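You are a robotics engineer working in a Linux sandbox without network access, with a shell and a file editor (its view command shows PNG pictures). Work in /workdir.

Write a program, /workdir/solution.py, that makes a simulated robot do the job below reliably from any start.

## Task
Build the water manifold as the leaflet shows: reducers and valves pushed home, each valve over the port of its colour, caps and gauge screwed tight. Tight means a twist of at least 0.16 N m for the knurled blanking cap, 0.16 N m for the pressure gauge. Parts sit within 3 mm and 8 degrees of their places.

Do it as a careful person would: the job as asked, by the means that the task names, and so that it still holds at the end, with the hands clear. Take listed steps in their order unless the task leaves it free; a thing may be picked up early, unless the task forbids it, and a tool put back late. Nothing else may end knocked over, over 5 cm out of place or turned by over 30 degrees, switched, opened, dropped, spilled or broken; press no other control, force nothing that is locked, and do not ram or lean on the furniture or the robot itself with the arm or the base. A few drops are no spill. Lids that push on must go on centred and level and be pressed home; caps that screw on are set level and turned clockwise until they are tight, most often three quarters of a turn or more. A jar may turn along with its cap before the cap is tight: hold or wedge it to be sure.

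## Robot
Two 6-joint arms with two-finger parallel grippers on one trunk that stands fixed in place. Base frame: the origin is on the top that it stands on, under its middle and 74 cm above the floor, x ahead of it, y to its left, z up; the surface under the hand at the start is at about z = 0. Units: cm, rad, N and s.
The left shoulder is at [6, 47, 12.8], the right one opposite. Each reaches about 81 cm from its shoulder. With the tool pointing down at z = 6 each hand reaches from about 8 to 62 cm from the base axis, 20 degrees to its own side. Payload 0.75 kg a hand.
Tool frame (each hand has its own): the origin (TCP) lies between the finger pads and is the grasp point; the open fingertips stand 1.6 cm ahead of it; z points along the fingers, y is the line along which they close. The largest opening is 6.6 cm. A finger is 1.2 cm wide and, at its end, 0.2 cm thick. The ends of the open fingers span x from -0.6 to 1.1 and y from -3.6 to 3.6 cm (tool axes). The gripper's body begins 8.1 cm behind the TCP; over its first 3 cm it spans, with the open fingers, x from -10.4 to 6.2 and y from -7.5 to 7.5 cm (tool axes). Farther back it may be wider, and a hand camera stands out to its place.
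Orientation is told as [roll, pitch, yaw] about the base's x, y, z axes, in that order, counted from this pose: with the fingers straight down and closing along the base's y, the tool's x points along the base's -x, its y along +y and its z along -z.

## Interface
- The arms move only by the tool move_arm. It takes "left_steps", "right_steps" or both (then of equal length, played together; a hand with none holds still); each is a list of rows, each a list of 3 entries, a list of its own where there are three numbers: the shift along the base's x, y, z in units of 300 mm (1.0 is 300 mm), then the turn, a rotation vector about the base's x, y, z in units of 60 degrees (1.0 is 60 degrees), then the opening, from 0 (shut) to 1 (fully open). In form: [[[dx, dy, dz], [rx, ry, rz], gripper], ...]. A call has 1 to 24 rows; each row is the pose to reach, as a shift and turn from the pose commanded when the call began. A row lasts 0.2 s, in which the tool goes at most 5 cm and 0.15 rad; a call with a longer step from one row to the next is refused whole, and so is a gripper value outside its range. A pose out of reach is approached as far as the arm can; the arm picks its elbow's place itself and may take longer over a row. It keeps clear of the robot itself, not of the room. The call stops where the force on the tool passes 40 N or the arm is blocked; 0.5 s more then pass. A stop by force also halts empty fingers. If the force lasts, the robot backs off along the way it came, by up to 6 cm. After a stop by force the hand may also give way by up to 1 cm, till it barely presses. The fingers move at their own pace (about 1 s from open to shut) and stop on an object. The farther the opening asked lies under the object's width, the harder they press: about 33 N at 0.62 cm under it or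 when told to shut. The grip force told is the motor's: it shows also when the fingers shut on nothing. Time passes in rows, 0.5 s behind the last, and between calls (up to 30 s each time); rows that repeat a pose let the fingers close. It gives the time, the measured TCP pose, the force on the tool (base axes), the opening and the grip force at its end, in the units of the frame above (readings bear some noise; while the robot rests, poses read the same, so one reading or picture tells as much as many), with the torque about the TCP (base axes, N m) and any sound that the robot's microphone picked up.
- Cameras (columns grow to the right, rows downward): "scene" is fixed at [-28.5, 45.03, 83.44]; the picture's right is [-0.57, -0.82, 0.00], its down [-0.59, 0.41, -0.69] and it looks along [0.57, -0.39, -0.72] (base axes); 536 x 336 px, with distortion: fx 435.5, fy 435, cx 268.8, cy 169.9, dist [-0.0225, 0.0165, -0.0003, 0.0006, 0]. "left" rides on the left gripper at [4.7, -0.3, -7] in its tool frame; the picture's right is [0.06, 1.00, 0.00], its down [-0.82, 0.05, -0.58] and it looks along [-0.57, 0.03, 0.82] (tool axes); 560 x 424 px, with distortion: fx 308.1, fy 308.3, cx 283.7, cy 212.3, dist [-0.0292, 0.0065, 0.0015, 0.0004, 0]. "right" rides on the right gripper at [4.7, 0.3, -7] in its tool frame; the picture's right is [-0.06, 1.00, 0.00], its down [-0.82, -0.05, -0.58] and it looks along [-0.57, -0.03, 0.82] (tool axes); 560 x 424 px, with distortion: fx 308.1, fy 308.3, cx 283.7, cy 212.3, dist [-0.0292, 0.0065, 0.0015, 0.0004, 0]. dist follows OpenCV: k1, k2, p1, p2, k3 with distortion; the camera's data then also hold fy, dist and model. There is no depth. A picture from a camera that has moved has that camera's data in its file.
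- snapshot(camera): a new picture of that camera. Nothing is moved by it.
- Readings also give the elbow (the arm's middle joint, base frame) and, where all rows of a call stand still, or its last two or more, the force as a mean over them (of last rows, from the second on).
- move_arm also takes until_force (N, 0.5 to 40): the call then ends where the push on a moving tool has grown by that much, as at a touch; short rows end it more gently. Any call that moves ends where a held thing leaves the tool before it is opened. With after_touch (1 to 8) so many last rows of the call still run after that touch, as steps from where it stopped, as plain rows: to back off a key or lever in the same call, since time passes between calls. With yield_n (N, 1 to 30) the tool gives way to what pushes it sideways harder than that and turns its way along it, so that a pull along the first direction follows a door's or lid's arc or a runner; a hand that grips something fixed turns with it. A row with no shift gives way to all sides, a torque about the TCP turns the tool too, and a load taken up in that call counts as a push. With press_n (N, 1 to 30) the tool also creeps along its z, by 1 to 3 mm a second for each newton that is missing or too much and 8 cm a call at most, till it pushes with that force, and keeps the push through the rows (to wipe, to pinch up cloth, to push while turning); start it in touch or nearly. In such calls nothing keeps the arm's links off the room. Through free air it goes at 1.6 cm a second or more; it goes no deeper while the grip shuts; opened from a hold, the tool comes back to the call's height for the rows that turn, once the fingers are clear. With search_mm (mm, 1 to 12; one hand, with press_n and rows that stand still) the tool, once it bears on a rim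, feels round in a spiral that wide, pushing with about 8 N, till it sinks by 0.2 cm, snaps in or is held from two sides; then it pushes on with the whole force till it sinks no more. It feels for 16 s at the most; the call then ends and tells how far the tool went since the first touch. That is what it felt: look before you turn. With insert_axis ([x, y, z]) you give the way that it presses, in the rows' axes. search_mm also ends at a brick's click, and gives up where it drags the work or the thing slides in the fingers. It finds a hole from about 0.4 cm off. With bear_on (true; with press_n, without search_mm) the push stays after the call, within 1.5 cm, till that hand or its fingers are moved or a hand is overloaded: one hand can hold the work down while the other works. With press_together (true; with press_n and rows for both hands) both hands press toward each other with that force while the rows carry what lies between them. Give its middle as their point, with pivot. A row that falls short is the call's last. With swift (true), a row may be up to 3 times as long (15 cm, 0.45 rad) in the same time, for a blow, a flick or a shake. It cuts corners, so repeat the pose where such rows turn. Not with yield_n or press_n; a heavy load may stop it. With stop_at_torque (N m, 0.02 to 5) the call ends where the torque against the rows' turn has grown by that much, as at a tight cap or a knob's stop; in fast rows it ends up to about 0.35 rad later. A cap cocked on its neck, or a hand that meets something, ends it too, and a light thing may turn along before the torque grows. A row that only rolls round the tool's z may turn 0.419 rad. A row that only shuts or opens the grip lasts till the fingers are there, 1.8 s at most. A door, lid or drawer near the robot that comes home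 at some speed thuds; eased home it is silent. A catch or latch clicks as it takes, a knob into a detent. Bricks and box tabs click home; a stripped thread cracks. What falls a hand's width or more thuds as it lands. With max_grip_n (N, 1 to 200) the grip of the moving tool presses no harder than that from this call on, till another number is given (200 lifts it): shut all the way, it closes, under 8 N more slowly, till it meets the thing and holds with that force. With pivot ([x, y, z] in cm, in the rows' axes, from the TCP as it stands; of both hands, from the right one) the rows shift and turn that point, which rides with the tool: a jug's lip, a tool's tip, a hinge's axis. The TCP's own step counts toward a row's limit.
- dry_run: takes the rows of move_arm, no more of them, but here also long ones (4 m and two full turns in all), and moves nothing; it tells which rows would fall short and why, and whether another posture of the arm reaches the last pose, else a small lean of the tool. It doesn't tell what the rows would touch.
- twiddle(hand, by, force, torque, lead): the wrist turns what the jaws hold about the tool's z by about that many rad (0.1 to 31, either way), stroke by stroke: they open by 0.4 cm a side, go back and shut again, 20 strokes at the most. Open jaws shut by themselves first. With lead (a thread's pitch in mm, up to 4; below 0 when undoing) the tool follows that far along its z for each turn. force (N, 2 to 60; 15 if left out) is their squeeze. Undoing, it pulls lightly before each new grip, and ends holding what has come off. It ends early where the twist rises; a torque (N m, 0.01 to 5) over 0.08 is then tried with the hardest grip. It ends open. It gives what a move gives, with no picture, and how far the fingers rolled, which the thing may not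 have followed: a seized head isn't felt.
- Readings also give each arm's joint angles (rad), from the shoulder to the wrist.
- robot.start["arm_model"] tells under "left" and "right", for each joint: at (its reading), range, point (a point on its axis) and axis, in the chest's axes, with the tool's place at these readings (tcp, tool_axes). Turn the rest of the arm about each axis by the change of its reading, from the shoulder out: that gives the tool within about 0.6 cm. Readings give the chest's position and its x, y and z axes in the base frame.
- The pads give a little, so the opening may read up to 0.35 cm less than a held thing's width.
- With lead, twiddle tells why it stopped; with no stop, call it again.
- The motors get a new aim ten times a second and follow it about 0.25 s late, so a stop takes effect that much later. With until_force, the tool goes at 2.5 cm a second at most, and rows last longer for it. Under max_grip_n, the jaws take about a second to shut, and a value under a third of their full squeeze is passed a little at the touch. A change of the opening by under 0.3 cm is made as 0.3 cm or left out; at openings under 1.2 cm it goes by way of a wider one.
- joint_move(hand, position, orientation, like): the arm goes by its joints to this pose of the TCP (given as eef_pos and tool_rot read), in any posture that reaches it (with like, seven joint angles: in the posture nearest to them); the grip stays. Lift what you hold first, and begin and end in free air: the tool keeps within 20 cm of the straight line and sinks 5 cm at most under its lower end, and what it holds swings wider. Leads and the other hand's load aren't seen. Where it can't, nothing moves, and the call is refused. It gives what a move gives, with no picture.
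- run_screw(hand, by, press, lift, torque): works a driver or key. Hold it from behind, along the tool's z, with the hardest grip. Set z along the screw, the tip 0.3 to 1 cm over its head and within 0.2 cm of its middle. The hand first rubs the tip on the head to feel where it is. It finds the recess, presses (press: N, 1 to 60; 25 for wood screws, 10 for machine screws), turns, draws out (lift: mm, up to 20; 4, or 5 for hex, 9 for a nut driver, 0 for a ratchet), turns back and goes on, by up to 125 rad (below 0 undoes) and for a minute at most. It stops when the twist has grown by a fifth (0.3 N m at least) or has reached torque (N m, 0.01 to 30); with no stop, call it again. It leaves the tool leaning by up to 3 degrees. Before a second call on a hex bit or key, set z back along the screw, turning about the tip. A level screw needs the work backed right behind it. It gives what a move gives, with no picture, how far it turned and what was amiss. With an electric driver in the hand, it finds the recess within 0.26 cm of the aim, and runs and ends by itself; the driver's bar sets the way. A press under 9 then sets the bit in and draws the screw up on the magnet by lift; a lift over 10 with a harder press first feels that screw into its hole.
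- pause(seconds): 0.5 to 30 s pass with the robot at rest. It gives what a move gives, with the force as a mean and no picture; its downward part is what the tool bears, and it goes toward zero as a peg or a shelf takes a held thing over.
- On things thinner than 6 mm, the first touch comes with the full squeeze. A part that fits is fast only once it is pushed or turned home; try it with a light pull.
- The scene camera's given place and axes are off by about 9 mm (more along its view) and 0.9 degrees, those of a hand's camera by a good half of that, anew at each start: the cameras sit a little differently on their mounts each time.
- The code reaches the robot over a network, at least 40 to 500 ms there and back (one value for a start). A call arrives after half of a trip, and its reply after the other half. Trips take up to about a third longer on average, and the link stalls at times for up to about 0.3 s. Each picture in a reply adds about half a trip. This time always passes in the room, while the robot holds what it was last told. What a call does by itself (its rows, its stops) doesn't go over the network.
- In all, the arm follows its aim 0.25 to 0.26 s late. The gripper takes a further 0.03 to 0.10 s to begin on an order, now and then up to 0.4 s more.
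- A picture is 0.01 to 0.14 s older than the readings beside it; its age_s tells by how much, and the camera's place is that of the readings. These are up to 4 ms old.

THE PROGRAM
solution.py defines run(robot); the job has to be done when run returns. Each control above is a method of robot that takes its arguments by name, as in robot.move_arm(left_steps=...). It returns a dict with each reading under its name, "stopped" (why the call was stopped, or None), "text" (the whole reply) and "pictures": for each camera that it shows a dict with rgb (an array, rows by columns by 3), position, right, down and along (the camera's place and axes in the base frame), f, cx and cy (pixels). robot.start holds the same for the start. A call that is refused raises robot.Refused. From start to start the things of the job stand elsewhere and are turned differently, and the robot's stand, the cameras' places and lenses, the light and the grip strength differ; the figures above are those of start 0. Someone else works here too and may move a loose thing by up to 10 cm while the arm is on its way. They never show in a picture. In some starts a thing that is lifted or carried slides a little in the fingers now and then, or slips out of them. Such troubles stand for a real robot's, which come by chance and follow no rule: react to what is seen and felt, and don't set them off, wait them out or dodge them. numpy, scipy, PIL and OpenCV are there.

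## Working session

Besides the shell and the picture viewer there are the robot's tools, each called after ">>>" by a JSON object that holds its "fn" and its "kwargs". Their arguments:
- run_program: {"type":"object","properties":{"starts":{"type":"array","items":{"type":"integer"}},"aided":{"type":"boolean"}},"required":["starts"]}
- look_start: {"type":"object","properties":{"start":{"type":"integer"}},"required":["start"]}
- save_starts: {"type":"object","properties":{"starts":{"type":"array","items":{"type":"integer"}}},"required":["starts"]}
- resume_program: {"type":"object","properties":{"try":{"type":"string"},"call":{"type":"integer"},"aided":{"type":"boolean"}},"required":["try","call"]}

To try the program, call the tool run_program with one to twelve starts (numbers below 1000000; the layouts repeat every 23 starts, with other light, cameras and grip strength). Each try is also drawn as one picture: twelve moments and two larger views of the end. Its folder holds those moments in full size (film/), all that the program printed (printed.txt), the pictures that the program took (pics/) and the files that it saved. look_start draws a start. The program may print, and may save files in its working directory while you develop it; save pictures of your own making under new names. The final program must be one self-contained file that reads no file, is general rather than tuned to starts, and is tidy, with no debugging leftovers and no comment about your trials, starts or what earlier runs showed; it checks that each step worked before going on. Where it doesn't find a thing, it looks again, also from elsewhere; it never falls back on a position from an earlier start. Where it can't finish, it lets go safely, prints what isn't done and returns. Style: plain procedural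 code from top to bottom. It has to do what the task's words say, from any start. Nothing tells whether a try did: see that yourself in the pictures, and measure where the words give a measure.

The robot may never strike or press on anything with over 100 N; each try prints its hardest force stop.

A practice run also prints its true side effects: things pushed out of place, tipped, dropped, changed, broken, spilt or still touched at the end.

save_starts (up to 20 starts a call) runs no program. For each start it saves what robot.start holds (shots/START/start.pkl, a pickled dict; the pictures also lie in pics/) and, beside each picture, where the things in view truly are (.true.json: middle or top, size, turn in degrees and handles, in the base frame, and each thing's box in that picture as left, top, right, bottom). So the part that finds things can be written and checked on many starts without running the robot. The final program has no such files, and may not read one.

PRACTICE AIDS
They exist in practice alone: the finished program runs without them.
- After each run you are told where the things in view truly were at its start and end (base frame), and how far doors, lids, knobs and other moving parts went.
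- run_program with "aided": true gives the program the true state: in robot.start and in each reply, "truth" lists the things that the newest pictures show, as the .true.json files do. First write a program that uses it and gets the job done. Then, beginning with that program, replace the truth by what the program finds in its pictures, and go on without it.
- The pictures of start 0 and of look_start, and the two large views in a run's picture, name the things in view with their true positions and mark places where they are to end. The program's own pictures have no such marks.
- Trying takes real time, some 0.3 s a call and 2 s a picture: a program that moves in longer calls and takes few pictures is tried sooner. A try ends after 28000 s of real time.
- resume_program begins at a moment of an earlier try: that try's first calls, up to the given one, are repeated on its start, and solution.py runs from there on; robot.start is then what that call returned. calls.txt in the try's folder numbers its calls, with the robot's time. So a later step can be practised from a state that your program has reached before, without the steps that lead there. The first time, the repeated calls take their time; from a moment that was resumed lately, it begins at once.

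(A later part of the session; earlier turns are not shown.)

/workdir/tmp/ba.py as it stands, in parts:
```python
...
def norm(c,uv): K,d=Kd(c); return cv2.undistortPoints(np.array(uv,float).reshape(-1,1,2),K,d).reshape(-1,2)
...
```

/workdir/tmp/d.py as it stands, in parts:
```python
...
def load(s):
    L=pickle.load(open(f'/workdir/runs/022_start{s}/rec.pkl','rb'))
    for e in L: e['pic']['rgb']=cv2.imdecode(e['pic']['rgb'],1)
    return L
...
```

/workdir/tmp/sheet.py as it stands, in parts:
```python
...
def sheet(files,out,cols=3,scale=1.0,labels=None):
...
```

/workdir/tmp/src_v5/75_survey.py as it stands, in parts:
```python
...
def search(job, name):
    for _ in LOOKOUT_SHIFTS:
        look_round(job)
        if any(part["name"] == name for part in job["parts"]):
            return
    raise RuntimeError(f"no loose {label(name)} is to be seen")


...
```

>>> {"fn": "run_program", "kwargs": {"starts": [155,156,157,158,159,160,161,162,163,164,165,166]}}

```text
start 155: the program ran to its end; ended at 2271 s after 1240 calls; force stops 0; side effects: none; picture: runs/061_start155/film.png
truly, at the start (base frame, cm): copper reducer middle [27.8, 35.1, 1.1], turned 9.0 degrees; blue valve middle [9.2, -14.5, 1.2], turned -95.0 degrees; knurled blanking cap middle [16.5, 35.1, 0.8], turned -140.0 degrees; copper reducer middle [41.5, 41.1, 1.1], turned 146.0 degrees; green valve middle [33.2, -16.4, 1.2], turned 92.0 degrees; knurled blanking cap middle [42.7, 18.2, 0.8], turned -126.0 degrees; copper reducer middle [22.3, 42.3, 1.1], turned -160.0 degrees; yellow valve middle [15.8, 0.4, 1.3], turned 12.0 degrees; knurled blanking cap middle [33.2, 1.9, 0.8], turned 165.0 degrees; copper reducer middle [40.3, 12.8, 1.1], turned 175.0 degrees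; red valve middle [9.2, -32.0, 1.2], turned 176.0 degrees; knurled blanking cap middle [40.5, -9.9, 0.8], turned -141.0 degrees; pressure gauge middle [30.0, -5.5, 1.6], turned 89.0 degrees; sink trap carton middle [63.0, -41.0, 5.0], turned -97.0 degrees
truly, at the end (base frame, cm): copper reducer middle [23.0, -3.0, 8.7], turned -92.0 degrees; blue valve middle [22.3, 18.0, 13.2], turned -90.0 degrees; knurled blanking cap middle [23.0, 11.0, 15.6], turned -68.0 degrees; copper reducer middle [23.0, 4.0, 8.7], turned -99.0 degrees; green valve middle [22.3, 11.0, 13.2], turned -91.0 degrees; knurled blanking cap middle [23.0, 18.0, 15.6], turned -57.0 degrees; copper reducer middle [23.0, 18.0, 8.7], turned -80.0 degrees; yellow valve middle [22.3, 4.0, 13.2], turned -89.0 degrees; knurled blanking cap middle [23.1, -3.0, 15.6], turned 1.0 degrees; copper reducer middle [23.0, 11.0, 8.7], turned -104.0 degrees; red valve middle [22.4, -3.0, 13.2], turned -92.0 degrees; knurled blanking cap middle [23.0, 4.0, 15.6], turned 10.0 degrees; pressure gauge middle [23.0, -10.0, 6.6], turned -47.0 degrees
the manifold is built

start 156: the program ran to its end; ended at 2097 s after 1037 calls; force stops 0; side effects: none; picture: runs/061_start156/film.png
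truly, at the start (base frame, cm): copper reducer middle [39.1, 18.4, 1.1], turned -10.0 degrees; blue valve middle [11.2, -17.6, 1.2], turned -171.0 degrees; knurled blanking cap middle [38.9, 30.2, 0.8], turned -73.0 degrees; copper reducer middle [40.6, 10.9, 1.1], turned -61.0 degrees; green valve middle [11.0, -8.0, 1.2], turned 178.0 degrees; knurled blanking cap middle [18.7, 6.9, 0.8], turned -138.0 degrees; copper reducer middle [12.6, 23.6, 1.1], turned 151.0 degrees; yellow valve middle [44.9, -17.8, 1.2], turned 58.0 degrees; knurled blanking cap middle [32.1, -21.4, 0.8], turned 133.0 degrees; copper reducer middle [38.0, 23.5, 1.1], turned 124.0 degrees; red valve middle [21.1, -28.6, 1.2], turned -65.0 degrees; knurled blanking cap middle [20.1, -4.1, 0.8], turned -39.0 degrees; pressure gauge middle [41.9, -33.6, 1.6], turned 50.0 degrees; leaflet middle [59.2, 14.4, 13.3], turned -100.0 degrees
truly, at the end (base frame, cm): copper reducer middle [28.0, 2.0, 8.7], turned -98.0 degrees; blue valve middle [27.3, 23.0, 13.2], turned -90.0 degrees; knurled blanking cap middle [28.0, 16.0, 15.6], turned 124.0 degrees; copper reducer middle [28.0, 16.0, 8.7], turned -80.0 degrees; green valve middle [27.3, 16.0, 13.2], turned -90.0 degrees; knurled blanking cap middle [27.9, 8.9, 15.6], turned 164.0 degrees; copper reducer middle [28.0, 23.0, 8.7], turned -56.0 degrees; yellow valve middle [27.3, 9.0, 13.2], turned -90.0 degrees; knurled blanking cap middle [28.0, 2.0, 15.6], turned -56.0 degrees; copper reducer middle [28.0, 9.0, 8.7], turned -101.0 degrees; red valve middle [27.3, 2.0, 13.2], turned -92.0 degrees; knurled blanking cap middle [28.0, 23.0, 15.6], turned 74.0 degrees; pressure gauge middle [28.0, -5.0, 6.6], turned -76.0 degrees
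the manifold is built

start 157: the program ran to its end; ended at 2234 s after 1105 calls; force stops 0; side effects: none; picture: runs/061_start157/film.png
truly, at the start (base frame, cm): copper reducer middle [43.9, 7.1, 1.1], turned 160.0 degrees; blue valve middle [38.1, -46.9, 1.2], turned 45.0 degrees; knurled blanking cap middle [16.3, 14.3, 0.8], turned -107.0 degrees; copper reducer middle [20.1, 3.6, 1.1], turned -92.0 degrees; green valve middle [15.4, -26.8, 1.2], turned 146.0 degrees; knurled blanking cap middle [45.8, 17.4, 0.8], turned 14.0 degrees; copper reducer middle [18.2, -7.0, 1.1], turned 89.0 degrees; yellow valve middle [43.8, -9.0, 1.2], turned -35.0 degrees; knurled blanking cap middle [42.2, -38.8, 0.8], turned 24.0 degrees; copper reducer middle [11.6, 0.6, 1.1], turned -154.0 degrees; red valve middle [43.9, -18.3, 1.2], turned 94.0 degrees; knurled blanking cap middle [12.8, -10.0, 0.8], turned -157.0 degrees; pressure gauge middle [34.2, -14.3, 1.6], turned 115.0 degrees; leaflet middle [63.3, -1.1, 13.3], turned -89.0 degrees
truly, at the end (base frame, cm): copper reducer middle [28.0, -8.0, 8.7], turned -93.0 degrees; blue valve middle [27.3, 13.0, 13.2], turned -91.0 degrees; knurled blanking cap middle [28.0, 13.0, 15.6], turned 64.0 degrees; copper reducer middle [28.0, -1.0, 8.7], turned -79.0 degrees; green valve middle [27.3, 6.0, 13.2], turned -89.0 degrees; knurled blanking cap middle [28.0, 6.1, 15.6], turned -139.0 degrees; yellow valve middle [27.3, -1.0, 13.2], turned -94.0 degrees; knurled blanking cap middle [28.0, -1.0, 15.6], turned -104.0 degrees; copper reducer middle [28.0, 13.0, 8.7], turned -79.0 degrees; red valve middle [27.3, -8.0, 13.2], turned -93.0 degrees; knurled blanking cap middle [28.0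, -8.0, 15.6], turned 47.0 degrees; pressure gauge middle [28.0, -15.0, 6.6], turned 148.0 degrees
the manifold is built

start 158: the program ran to its end; ended at 2221 s after 1153 calls; force stops 0; side effects: none; picture: runs/061_start158/film.png
truly, at the start (base frame, cm): copper reducer middle [35.1, 8.2, 1.1], turned -105.0 degrees; blue valve middle [44.0, -8.9, 1.2], turned 94.0 degrees; knurled blanking cap middle [38.1, 26.1, 0.8], turned -92.0 degrees; copper reducer middle [23.5, 36.5, 1.1], turned -122.0 degrees; green valve middle [19.1, -9.8, 1.2], turned -131.0 degrees; knurled blanking cap middle [10.4, 4.9, 0.8], turned -30.0 degrees; copper reducer middle [11.2, 31.0, 1.1], turned -58.0 degrees; yellow valve middle [19.2, -28.7, 1.2], turned -81.0 degrees; knurled blanking cap middle [48.4, 4.8, 0.8], turned -48.0 degrees; copper reducer middle [49.9, 32.2, 1.1], turned -180.0 degrees; red valve middle [48.6, -33.0, 1.2], turned 118.0 degrees; knurled blanking cap middle [31.8, -38.0, 0.8], turned -159.0 degrees; pressure gauge middle [38.3, -17.4, 1.6], turned -34.0 degrees; sink trap carton middle [68.0, -46.0, 5.0], turned -97.0 degrees
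truly, at the end (base frame, cm): copper reducer middle [28.0, -8.0, 8.7], turned -80.0 degrees; blue valve middle [27.4, 13.0, 13.2], turned -90.0 degrees; knurled blanking cap middle [28.0, 5.9, 15.6], turned 111.0 degrees; copper reducer middle [28.0, 13.0, 8.7], turned -75.0 degrees; green valve middle [27.3, 6.0, 13.2], turned -89.0 degrees; knurled blanking cap middle [28.1, -8.1, 15.6], turned 177.0 degrees; copper reducer middle [28.0, -1.0, 8.7], turned -83.0 degrees; yellow valve middle [27.4, -1.0, 13.2], turned -94.0 degrees; knurled blanking cap middle [28.1, 13.0, 15.6], turned 70.0 degrees; copper reducer middle [28.0, 6.0, 8.7], turned -81.0 degrees; red valve middle [27.3, -8.1, 13.2], turned -89.0 degrees; knurled blanking cap middle [28.1, -1.1, 15.6], turned 81.0 degrees; pressure gauge middle [28.0, -15.0, 6.6], turned 164.0 degrees
the manifold is built

start 159: the program ran to its end; ended at 2255 s after 1232 calls; force stops 0; side effects: none; picture: runs/061_start159/film.png
truly, at the start (base frame, cm): copper reducer middle [51.9, 14.4, 1.1], turned -37.0 degrees; blue valve middle [39.6, 5.0, 1.2], turned -115.0 degrees; knurled blanking cap middle [38.8, 17.4, 0.8], turned 27.0 degrees; copper reducer middle [49.8, 24.8, 1.1], turned 49.0 degrees; green valve middle [41.2, -5.2, 1.2], turned -67.0 degrees; knurled blanking cap middle [41.1, 34.0, 0.8], turned -38.0 degrees; copper reducer middle [29.1, 26.8, 1.1], turned 132.0 degrees; yellow valve middle [41.6, -27.8, 1.2], turned -104.0 degrees; knurled blanking cap middle [15.9, -32.8, 0.8], turned -36.0 degrees; copper reducer middle [40.3, 39.3, 1.1], turned 168.0 degrees; red valve middle [49.2, -29.9, 1.2], turned -9.0 degrees; knurled blanking cap middle [18.5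, -17.6, 0.8], turned -75.0 degrees; leaflet middle [64.2, -12.0, 13.3], turned -90.0 degrees
truly, at the end (base frame, cm): copper reducer middle [28.0, -8.0, 8.7], turned -100.0 degrees; blue valve middle [27.3, 13.0, 13.2], turned -91.0 degrees; knurled blanking cap middle [28.0, 6.0, 15.6], turned -130.0 degrees; copper reducer middle [28.0, -1.0, 8.7], turned -107.0 degrees; green valve middle [27.3, 6.0, 13.2], turned -91.0 degrees; knurled blanking cap middle [28.0, 13.0, 15.6], turned 53.0 degrees; copper reducer middle [28.0, 13.0, 8.7], turned -58.0 degrees; yellow valve middle [27.3, -1.0, 13.2], turned -93.0 degrees; knurled blanking cap middle [27.9, -7.9, 15.6], turned -136.0 degrees; red valve middle [27.3, -8.0, 13.2], turned -88.0 degrees; knurled blanking cap middle [28.0, -1.1, 15.6], turned 126.0 degrees; pressure gauge middle [28.0, -15.0, 6.6], turned 73.0 degrees
mishap: the right arm was stopped: stopped in row 7 (right hand): the held thing left the tool; the commanded pose is now the measured one
mishap: the right arm was stopped: stopped in row 5 (right hand): the held thing left the tool; the commanded pose is now the measured one
mishap: the right arm was stopped: stopped in row 5 (right hand): the held thing left the tool; the commanded pose is now the measured one
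the manifold is built

start 160: the program ran to its end; ended at 2407 s after 1134 calls; force stops 0; side effects: none; picture: runs/061_start160/film.png
truly, at the start (base frame, cm): copper reducer middle [34.6, 31.1, 1.1], turned -98.0 degrees; blue valve middle [15.6, -7.9, 1.3], turned -17.0 degrees; knurled blanking cap middle [12.6, 0.0, 0.8], turned 64.0 degrees; copper reducer middle [19.4, 33.2, 1.1], turned -45.0 degrees; green valve middle [8.9, -30.1, 1.2], turned -120.0 degrees; knurled blanking cap middle [5.7, 12.5, 0.8], turned 58.0 degrees; copper reducer middle [13.1, 7.9, 1.1], turned -92.0 degrees; yellow valve middle [32.9, -48.2, 1.2], turned -23.0 degrees; knurled blanking cap middle [43.2, -5.0, 0.8], turned -175.0 degrees; copper reducer middle [32.6, 2.8, 1.1], turned 102.0 degrees; red valve middle [7.2, -12.6, 1.2], turned 144.0 degrees; knurled blanking cap middle [23.4, -37.1, 0.8], turned 30.0 degrees; pressure gauge middle [38.5, 12.7, 1.6], turned 11.0 degrees; sink trap carton middle [63.0, -51.0, 5.0], turned -97.0 degrees
truly, at the end (base frame, cm): copper reducer middle [23.0, 1.0, 8.7], turned -97.0 degrees; blue valve middle [22.3, 8.0, 13.2], turned -92.0 degrees; knurled blanking cap middle [23.0, 1.0, 15.6], turned -76.0 degrees; copper reducer middle [23.0, -13.0, 8.7], turned -97.0 degrees; green valve middle [22.3, 1.0, 13.2], turned -90.0 degrees; knurled blanking cap middle [23.0, 8.0, 15.6], turned -154.0 degrees; copper reducer middle [23.0, -6.0, 8.7], turned -103.0 degrees; yellow valve middle [22.3, -6.0, 13.2], turned -90.0 degrees; knurled blanking cap middle [23.0, -13.0, 15.6], turned 104.0 degrees; copper reducer middle [23.0, 8.0, 8.7], turned -106.0 degrees; red valve middle [22.3, -13.0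, 13.2], turned -91.0 degrees; knurled blanking cap middle [23.0, -6.1, 15.6], turned -105.0 degrees; pressure gauge middle [23.0, -20.0, 6.6], turned -164.0 degrees
the manifold is built

start 161: the program ran to its end; ended at 2185 s after 1248 calls; force stops 0; side effects: none; picture: runs/061_start161/film.png
truly, at the start (base frame, cm): copper reducer middle [10.8, 10.4, 1.1], turned 46.0 degrees; blue valve middle [39.3, 0.8, 1.2], turned 13.0 degrees; copper reducer middle [32.4, 27.4, 1.1], turned -153.0 degrees; green valve middle [2.4, -22.9, 1.2], turned 8.0 degrees; knurled blanking cap middle [21.5, 30.0, 0.8], turned -108.0 degrees; copper reducer middle [49.5, 10.2, 1.1], turned -122.0 degrees; yellow valve middle [48.8, -2.5, 1.2], turned -7.0 degrees; knurled blanking cap middle [41.7, -6.2, 0.8], turned -88.0 degrees; copper reducer middle [44.0, 27.2, 1.1], turned 107.0 degrees; red valve middle [39.0, -46.9, 1.2], turned -20.0 degrees; knurled blanking cap middle [48.2, -13.7, 0.8], turned 163.0 degrees; pressure gauge middle [14.2, -10.6, 1.6], turned -129.0 degrees; leaflet middle [65.9, 6.6, 13.3], turned -89.0 degrees
truly, at the end (base frame, cm): copper reducer middle [28.0, 13.0, 8.7], turned -103.0 degrees; blue valve middle [27.3, 12.9, 13.2], turned -90.0 degrees; knurled blanking cap middle [28.0, 5.9, 15.6], turned -56.0 degrees; green valve middle [27.3, 6.0, 13.2], turned -90.0 degrees; knurled blanking cap middle [28.0, 12.9, 15.6], turned 13.0 degrees; copper reducer middle [28.0, -8.0, 8.7], turned -78.0 degrees; yellow valve middle [27.3, -1.0, 13.2], turned -91.0 degrees; knurled blanking cap middle [28.0, -8.0, 15.6], turned 145.0 degrees; copper reducer middle [28.0, -1.0, 8.7], turned -91.0 degrees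; red valve middle [27.3, -8.0, 13.2], turned -89.0 degrees; knurled blanking cap middle [28.0, -1.0, 15.6], turned 15.0 degrees; pressure gauge middle [28.0, -15.0, 6.6], turned 69.0 degrees
the manifold is built

start 162: the program ran to its end; ended at 2422 s after 1503 calls; force stops 0; side effects: none; picture: runs/061_start162/film.png
truly, at the start (base frame, cm): copper reducer middle [34.7, 35.2, 1.1], turned 30.0 degrees; blue valve middle [42.4, -7.9, 1.2], turned 63.0 degrees; knurled blanking cap middle [32.0, 43.4, 0.8], turned -110.0 degrees; copper reducer middle [4.2, 20.3, 1.1], turned -97.0 degrees; green valve middle [44.0, -23.6, 1.2], turned 11.0 degrees; knurled blanking cap middle [32.7, 27.9, 0.8], turned -126.0 degrees; copper reducer middle [45.0, 15.0, 1.1], turned -148.0 degrees; yellow valve middle [20.4, -5.5, 1.3], turned -34.0 degrees; knurled blanking cap middle [41.5, 4.1, 0.8], turned 34.0 degrees; copper reducer middle [7.4, 31.3, 1.1], turned -163.0 degrees; red valve middle [42.2, -35.7, 1.2], turned -32.0 degrees; knurled blanking cap middle [18.8, -46.5, 0.8], turned 109.0 degrees; pressure gauge middle [35.1, 18.5, 1.6], turned 22.0 degrees; sink trap carton middle [68.0, -46.0, 5.0], turned -97.0 degrees
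truly, at the end (base frame, cm): copper reducer middle [28.0, -1.0, 8.7], turned -81.0 degrees; blue valve middle [27.3, 13.0, 13.2], turned -88.0 degrees; knurled blanking cap middle [28.0, 5.9, 15.6], turned 64.0 degrees; copper reducer middle [28.0, -8.0, 8.7], turned -104.0 degrees; green valve middle [27.3, 6.0, 13.2], turned -90.0 degrees; knurled blanking cap middle [28.0, 13.0, 15.6], turned -21.0 degrees; copper reducer middle [28.0, 6.0, 8.7], turned -82.0 degrees; yellow valve middle [27.3, -1.0, 13.2], turned -91.0 degrees; knurled blanking cap middle [28.0, -7.9, 15.6], turned -125.0 degrees; copper reducer middle [28.0, 13.0, 8.7], turned -81.0 degrees; red valve middle [27.3, -8.0, 13.2], turned -91.0 degrees; knurled blanking cap middle [28.0, -1.0, 15.6], turned 3.0 degrees; pressure gauge middle [28.0, -15.0, 6.6], turned -170.0 degrees
mishap: the right arm was stopped: stopped in row 7 (right hand): the held thing left the tool; the commanded pose is now the measured one
the manifold is built

start 163: the program ran to its end; ended at 2058 s after 1095 calls; force stops 0; side effects: none; picture: runs/061_start163/film.png
truly, at the start (base frame, cm): copper reducer middle [10.6, 14.4, 1.1], turned -109.0 degrees; blue valve middle [37.5, 1.8, 1.2], turned -166.0 degrees; knurled blanking cap middle [27.0, 38.8, 0.8], turned -135.0 degrees; copper reducer middle [20.5, 30.1, 1.1], turned 107.0 degrees; green valve middle [36.3, -27.9, 1.2], turned -149.0 degrees; knurled blanking cap middle [38.3, 19.5, 0.8], turned -105.0 degrees; copper reducer middle [38.7, 27.4, 1.1], turned 124.0 degrees; yellow valve middle [15.3, 3.0, 1.2], turned -126.0 degrees; knurled blanking cap middle [30.7, -42.1, 0.8], turned 65.0 degrees; copper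 reducer middle [45.8, 36.1, 1.1], turned -169.0 degrees; pressure gauge middle [8.1, -11.4, 1.6], turned 74.0 degrees; sink trap carton middle [68.0, -46.0, 5.0], turned -97.0 degrees
truly, at the end (base frame, cm): copper reducer middle [28.0, -1.0, 8.7], turned -78.0 degrees; blue valve middle [27.3, 13.0, 13.2], turned -92.0 degrees; knurled blanking cap middle [28.0, 13.0, 15.6], turned -32.0 degrees; copper reducer middle [28.0, -8.0, 8.7], turned -73.0 degrees; green valve middle [27.3, 6.0, 13.2], turned -91.0 degrees; knurled blanking cap middle [27.9, 6.0, 15.6], turned 94.0 degrees; copper reducer middle [28.0, 6.0, 8.7], turned -93.0 degrees; yellow valve middle [27.3, -1.0, 13.2], turned -93.0 degrees; knurled blanking cap middle [28.0, -8.0, 15.6], turned -19.0 degrees; copper reducer middle [28.0, 13.0, 8.7], turned -104.0 degrees; red valve middle [27.3, -8.0, 13.2], turned -93.0 degrees; knurled blanking cap middle [28.0, -1.0, 15.6], turned -103.0 degrees; pressure gauge middle [28.0, -15.0, 6.6], turned -135.0 degrees
the manifold is built

start 164: the program ran to its end; ended at 2267 s after 1169 calls; force stops 0; side effects: none; picture: runs/061_start164/film.png
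truly, at the start (base frame, cm): copper reducer middle [16.2, -7.2, 1.1], turned -150.0 degrees; blue valve middle [48.4, -2.3, 1.2], turned 117.0 degrees; knurled blanking cap middle [44.1, 4.8, 0.8], turned -142.0 degrees; copper reducer middle [31.3, 23.0, 1.1], turned -25.0 degrees; green valve middle [20.7, 3.1, 1.3], turned -11.0 degrees; knurled blanking cap middle [32.5, 32.5, 0.8], turned 168.0 degrees; copper reducer middle [39.3, -4.6, 1.1], turned 134.0 degrees; yellow valve middle [48.3, -39.6, 1.2], turned 51.0 degrees; copper reducer middle [34.6, 13.4, 1.1], turned 99.0 degrees; red valve middle [6.1, -27.3, 1.2], turned 98.0 degrees; knurled blanking cap middle [30.6, -34.0, 0.8], turned 140.0 degrees; pressure gauge middle [58.4, -28.7, 1.6], turned -62.0 degrees; leaflet middle [65.7, 0.0, 13.3], turned -93.0 degrees
truly, at the end (base frame, cm): copper reducer middle [28.0, 13.0, 8.7], turned -104.0 degrees; blue valve middle [27.4, 13.1, 13.2], turned -92.0 degrees; knurled blanking cap middle [28.0, 6.0, 15.6], turned 16.0 degrees; copper reducer middle [28.0, -1.0, 8.7], turned -77.0 degrees; green valve middle [27.3, 6.0, 13.2], turned -90.0 degrees; knurled blanking cap middle [28.1, 13.1, 15.6], turned -90.0 degrees; copper reducer middle [28.0, 6.0, 8.7], turned -101.0 degrees; yellow valve middle [27.4, -1.0, 13.2], turned -92.0 degrees; knurled blanking cap middle [28.0, -8.0, 15.6], turned -131.0 degrees; copper reducer middle [28.0, -8.0, 8.7], turned -123.0 degrees; red valve middle [27.3, -8.0, 13.2], turned -91.0 degrees; knurled blanking cap middle [28.1, -1.0, 15.6], turned 0.0 degrees; pressure gauge middle [28.0, -15.0, 6.6], turned -119.0 degrees
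the manifold is built

start 165: the program ran to its end; ended at 2241 s after 1242 calls; force stops 0; side effects: none; picture: runs/061_start165/film.png
truly, at the start (base frame, cm): copper reducer middle [44.9, 37.9, 1.1], turned -170.0 degrees; blue valve middle [36.1, 8.7, 1.2], turned -17.0 degrees; knurled blanking cap middle [28.6, 39.7, 0.8], turned -178.0 degrees; copper reducer middle [19.6, 30.6, 1.1], turned 74.0 degrees; green valve middle [44.3, 4.3, 1.2], turned -119.0 degrees; knurled blanking cap middle [42.2, 22.5, 0.8], turned 159.0 degrees; copper reducer middle [48.0, 49.7, 1.1], turned 89.0 degrees; yellow valve middle [36.7, -22.1, 1.2], turned 17.0 degrees; knurled blanking cap middle [30.9, -34.9, 0.8], turned -97.0 degrees; copper reducer middle [9.9, 27.6, 1.1], turned 177.0 degrees; red valve middle [16.1, 4.8, 1.2], turned -10.0 degrees; knurled blanking cap middle [40.3, -12.5, 0.8], turned 137.0 degrees; pressure gauge middle [20.0, -12.0, 1.6], turned -11.0 degrees; sink trap carton middle [68.0, -36.0, 5.0], turned -97.0 degrees
truly, at the end (base frame, cm): copper reducer middle [28.0, 9.0, 8.7], turned -147.0 degrees; blue valve middle [27.3, 23.0, 13.2], turned -91.0 degrees; knurled blanking cap middle [28.0, 16.0, 15.6], turned -1.0 degrees; copper reducer middle [28.0, 23.0, 8.7], turned -76.0 degrees; green valve middle [27.3, 16.0, 13.2], turned -91.0 degrees; knurled blanking cap middle [28.0, 23.0, 15.6], turned 161.0 degrees; copper reducer middle [28.0, 2.0, 8.7], turned -89.0 degrees; yellow valve middle [27.3, 9.0, 13.2], turned -90.0 degrees; knurled blanking cap middle [28.0, 9.0, 15.6], turned 99.0 degrees; copper reducer middle [28.0, 16.0, 8.7], turned -103.0 degrees; red valve middle [27.3, 2.0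, 13.2], turned -92.0 degrees; knurled blanking cap middle [28.0, 2.0, 15.6], turned -54.0 degrees; pressure gauge middle [28.0, -5.0, 6.6], turned 163.0 degrees
the manifold is built

start 166: the program ran to its end; ended at 2222 s after 1306 calls; force stops 0; side effects: none; picture: runs/061_start166/film.png
truly, at the start (base frame, cm): copper reducer middle [34.1, 43.2, 1.1], turned -24.0 degrees; blue valve middle [46.7, -9.4, 1.2], turned -71.0 degrees; knurled blanking cap middle [35.0, 35.3, 0.8], turned -81.0 degrees; copper reducer middle [5.3, 20.8, 1.1], turned 38.0 degrees; green valve middle [17.5, -28.5, 1.2], turned -24.0 degrees; knurled blanking cap middle [38.7, 26.2, 0.8], turned 135.0 degrees; copper reducer middle [55.9, 37.9, 1.1], turned 120.0 degrees; yellow valve middle [33.0, -20.0, 1.2], turned -104.0 degrees; knurled blanking cap middle [40.2, -30.0, 0.8], turned 74.0 degrees; copper reducer middle [47.4, 3.8, 1.1], turned -145.0 degrees; red valve middle [12.7, 1.3, 1.2], turned -96.0 degrees; knurled blanking cap middle [38.1, 11.8, 0.8], turned 1.0 degrees; pressure gauge middle [11.0, -12.8, 1.6], turned 151.0 degrees; sink trap carton middle [68.0, -36.0, 5.0], turned -97.0 degrees
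truly, at the end (base frame, cm): copper reducer middle [28.0, 16.0, 8.7], turned -81.0 degrees; blue valve middle [27.4, 23.1, 13.2], turned -91.0 degrees; knurled blanking cap middle [28.0, 9.0, 15.6], turned 109.0 degrees; copper reducer middle [28.0, 23.0, 8.7], turned -58.0 degrees; green valve middle [27.4, 16.0, 13.2], turned -93.0 degrees; knurled blanking cap middle [28.1, 15.9, 15.6], turned -33.0 degrees; copper reducer middle [28.0, 9.0, 8.7], turned -35.0 degrees; yellow valve middle [27.3, 9.0, 13.2], turned -89.0 degrees; knurled blanking cap middle [28.0, 2.0, 15.6], turned -82.0 degrees; copper reducer middle [28.0, 2.0, 8.7], turned -120.0 degrees; red valve middle [27.3, 2.0, 13.2], turned -89.0 degrees; knurled blanking cap middle [28.1, 23.1, 15.6], turned 98.0 degrees; pressure gauge middle [28.0, -5.0, 6.6], turned 55.0 degrees
the manifold is built
```

```bash
cd /workdir; cmp solution.py tmp/final_v5.py && cmp solution.py runs/061_start166/solution.py && echo same; ls runs/061_start159 runs/061_start159/film; for s in 155 156 157 158 159 160 161 162 163 164 165 166; do echo $s $(tail -1 runs/061_start$s/printed.txt) $(grep -c mishap runs/061_start$s/printed.txt); done; sed -n 1,30p solution.py
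```

```text
same
runs/061_start159:
calls.txt
film
film.png
pics
printed.txt
solution.py

runs/061_start159/film:
00_0s.png
01_51s.png
02_112s.png
03_199s.png
04_309s.png
05_480s.png
06_785s.png
07_972s.png
08_1202s.png
09_1481s.png
10_1837s.png
11_2255s.png
155 the manifold is built 0
156 the manifold is built 0
157 the manifold is built 0
158 the manifold is built 0
159 the manifold is built 3
160 the manifold is built 0
161 the manifold is built 0
162 the manifold is built 1
163 the manifold is built 0
164 the manifold is built 0
165 the manifold is built 0
166 the manifold is built 0
"""Build the water manifold: the gauge, then the reducers, the valves and the caps, as the leaflet shows.

The hand cameras find the manifold and the parts; the manifold also serves to calibrate the arms.
Reducers and valves lie on the bench, so one hand picks them and the other takes them end on.
Lengths are in cm, angles in rad, forces in N; a pose is (position, axes). All state is in the dict `job`.
"""
import functools
import itertools

import cv2
import numpy as np
from scipy.optimize import least_squares
from scipy.spatial.transform import Rotation

# ---------------------------------------------------------------- kinematics

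SIDE = {"left": 1, "right": -1}
OTHER = {"left": "right", "right": "left"}
UP = np.array([0.0, 0.0, 1.0])
TOOL_DOWN = np.diag([-1.0, 1.0, -1.0])
FLANGE = np.array([[0.0, 0.0, 1.0], [0.0, 1.0, 0.0], [-1.0, 0.0, 0.0]])
UPPER_ARM, ELBOW_OFFSET, FOREARM, HAND = 30.0, 5.955, 30.0, 19.98
JOINT_LOW = np.array([-2.9, -1.6, 0.42, -2.0, 0.25, -2.95])
JOINT_HIGH = np.array([2.9, 1.15, 2.9, 2.0, 2.13, 2.95])
FULL_OPENING = 6.6
SHOULDER, ROLL = np.eye(6)[[1, 5]]
FRICTION = np.array([0.3, 0.0, 1.4, 0.11, 0.28, 0.04])  # N m a joint; the shoulder's grows with the arm's reach
SOFTNESS = np.radians([0.3, 0.35, 0.3, 1.6, 0.8, 3.0])  # rad per N m, within the friction
LOAD_SOFTNESS = np.radians([0.85, 0.22, 0.16, 0.9, 1.3, 6.0])  # and beyond it
SAG = np.radians([0.0, 0.0, 0.0, 0.0, 1.2, 0.0])
```

View /workdir/runs/061_start159/film.png

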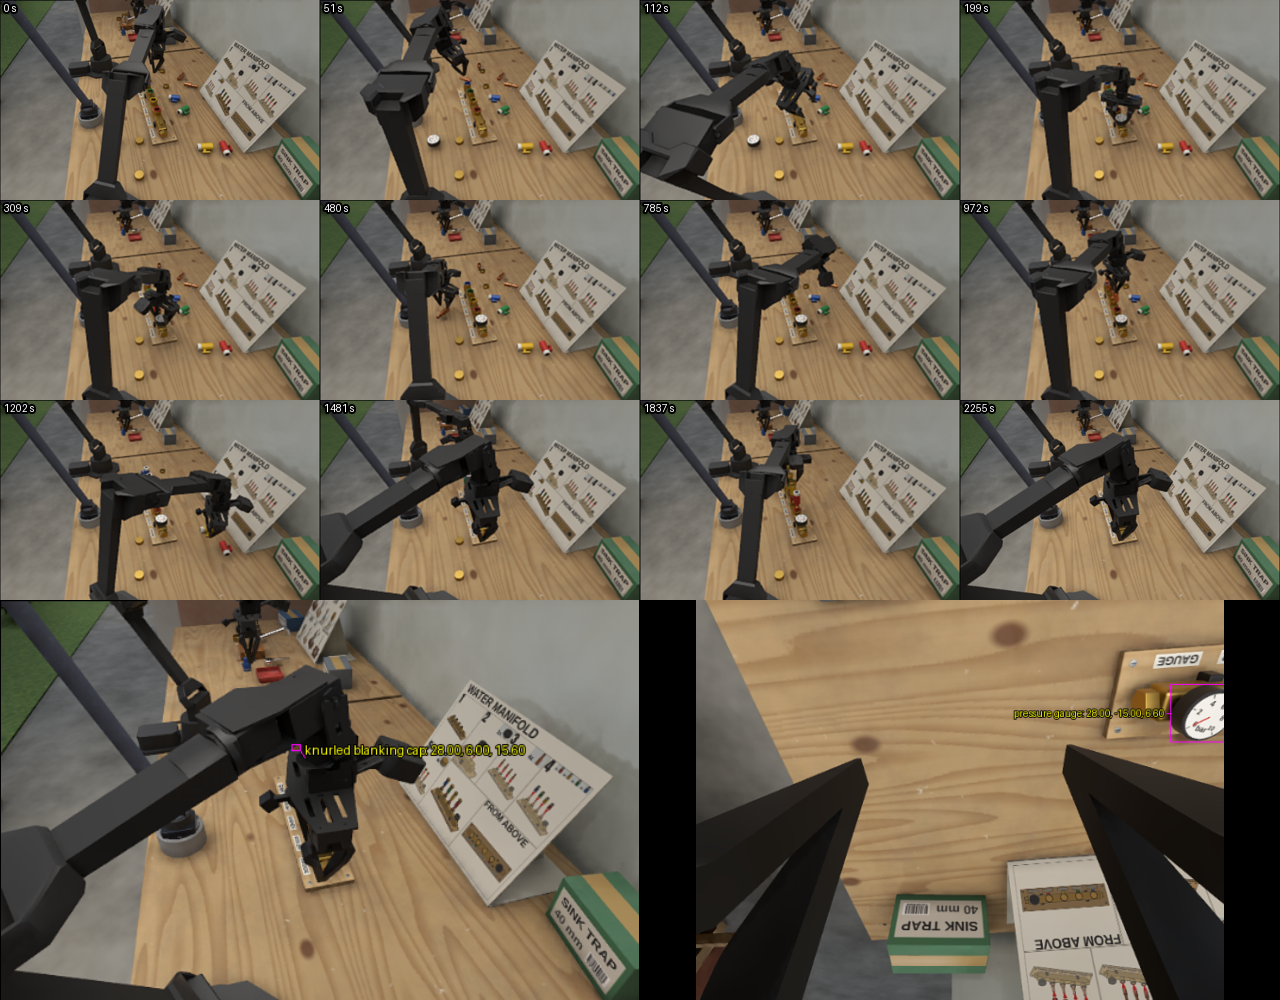

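```bash
cd /workdir; cat > tmp/u11.py <<'E'
import sys,json,glob,re,numpy as np,cv2
sys.path.insert(0,'tmp'); from sheet import sheet
ims=[];labs=[]
for s in (157,159,161):
    fs=sorted(glob.glob('runs/061_start%d/pics/*_*t.json'%s),key=lambda f:int(re.search(r'pics/(\d+)_',f).group(1)))
    got=[]
    for f in fs[int(len(fs)*.6):]:
        j=json.load(open(f)); A=np.c_[j['right'],j['down'],j['along']]; d=np.array([28,6,9.5])-j['position']; l=d@A
        if l[2]<5: continue
        p=l[:2]/l[2]*j['f']+[j['cx'],j['cy']]
        if 90<p[0]<470 and 60<p[1]<230: got.append((abs(d[2])/np.linalg.norm(d),f))
    for _,f in sorted(got)[:2]: ims.append(f[:-4]+'png'); labs.append('%d %s'%(s,f.split('/')[-1][:-5]))
sheet(ims,'tmp/a.png',3,.8,labs)
E
python3 tmp/u11.py
```

```text
(no output)
```

View /workdir/tmp/a.png

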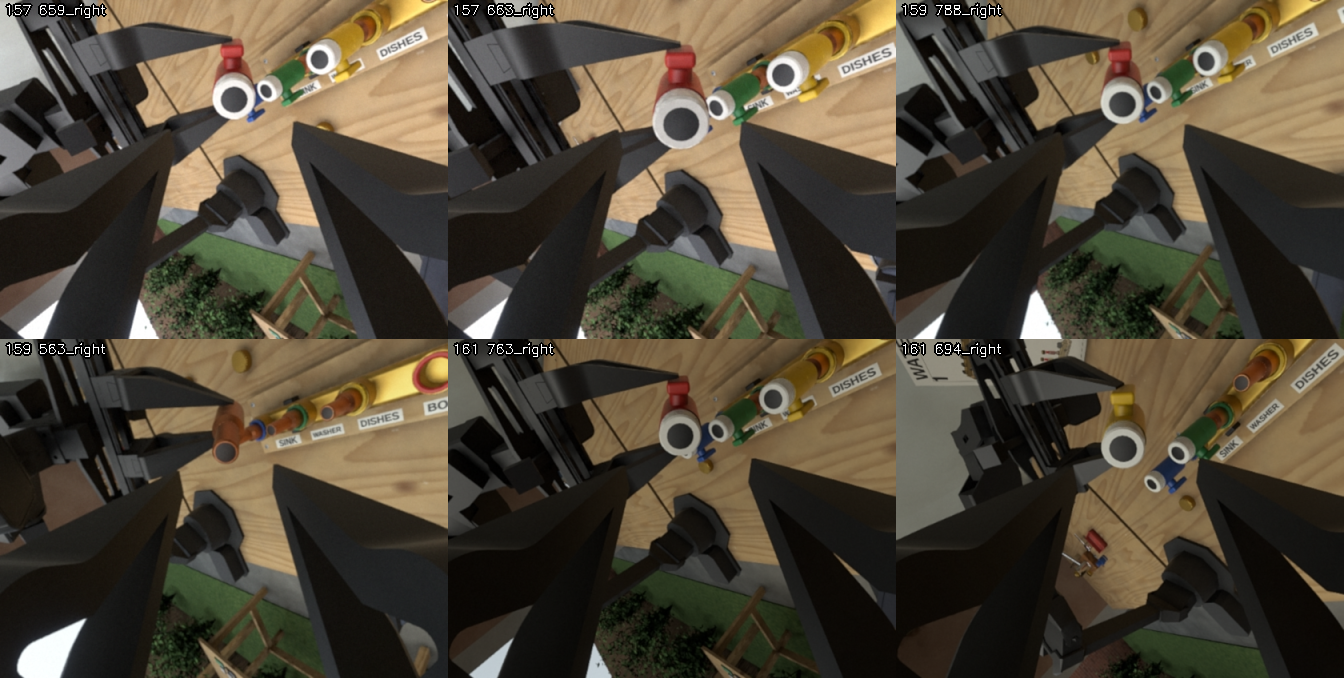

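```bash
cd /workdir; for d in runs/0[3-6]*; do if ! grep -q "development wrappers" $d/solution.py 2>/dev/null; then echo $d $(tail -1 $d/printed.txt | cut -c1-60); fi; done | awk '{k=substr($1,6,3); $1=""; c[k" "$0]++} END{for(x in c) print x, c[x]}' | sort; echo; grep -n "#" solution.py | grep -v -- "-----" | cut -c1-150 | sed 's/^\([0-9]*\):.*#/\1 #/'; grep -n "print(" solution.py; cmp solution.py runs/061_start155/solution.py && echo "tested file"
```

```text
044  the manifold is built 12
049  the manifold is built 12
050  [('copper reducer', [28.0, -8.0, 8.7], -82.0, 1), ('blue val 1
053  the manifold is built 12
056  not done: cap (red) 1
056  the manifold is built 11
061  the manifold is built 12

27 # N m a joint; the shoulder's grows with the arm's reach
28 # rad per N m, within the friction
29 # and beyond it
577 # Each part's frame has its origin in the middle and z toward its upper end; a valve's lever is on its +x side.
578 # A shape is a list of cylinders on that axis: (from z, to z, radius).
579 # "plugged" is what shows of a reducer in its port, and "capped" is a valve with its cap on.
585 # what the fingers span on a part's upper end
586 # and how far over its middle the TCP then is
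587 # radius of the bore or dial in the upper face
588 # and of the bore in the lower one
589 # degrees at which a part can come to rest, besides upright and upside down
634 # seen end on, the thin rim would be taken for the bore's edge
644 # the gauge's dial is hidden or in the shade then
956 # height of each part's middle when it is home
1104 # the hand would lean over the end that the other hand is to take
1106 # the hand couldn't lean far enough the other way to turn the part over
1207 # The left hand's lookouts as x, y, z (cm), yaw and lean (degrees); the right hand's are their mirror images.
1469 # something unseen is in the way
1546 # N m as read, so with the wrist's friction on top of the 0.16 that is asked
1547 # N down on a cap or gauge while it is turned, and sideways while a cap is tightened
1925:            print("mishap:", mishap)
1946:        print("giving up:", trouble)
1951:        print("the hands aren't clear:", trouble)
1953:    print("not done: " + ", ".join(undone) if undone else "the manifold is built")
tested file
```

```bash
cd /workdir && cmp solution.py tmp/final_v5.py && echo "identical to tested build" && python3 -m py_compile solution.py && echo compiles && wc -l solution.py && grep -nE "truth|open\(|pickle|imwrite|\.save\(|np\.load" solution.py | head
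```

```text
identical to tested build
compiles
1953 solution.py
```

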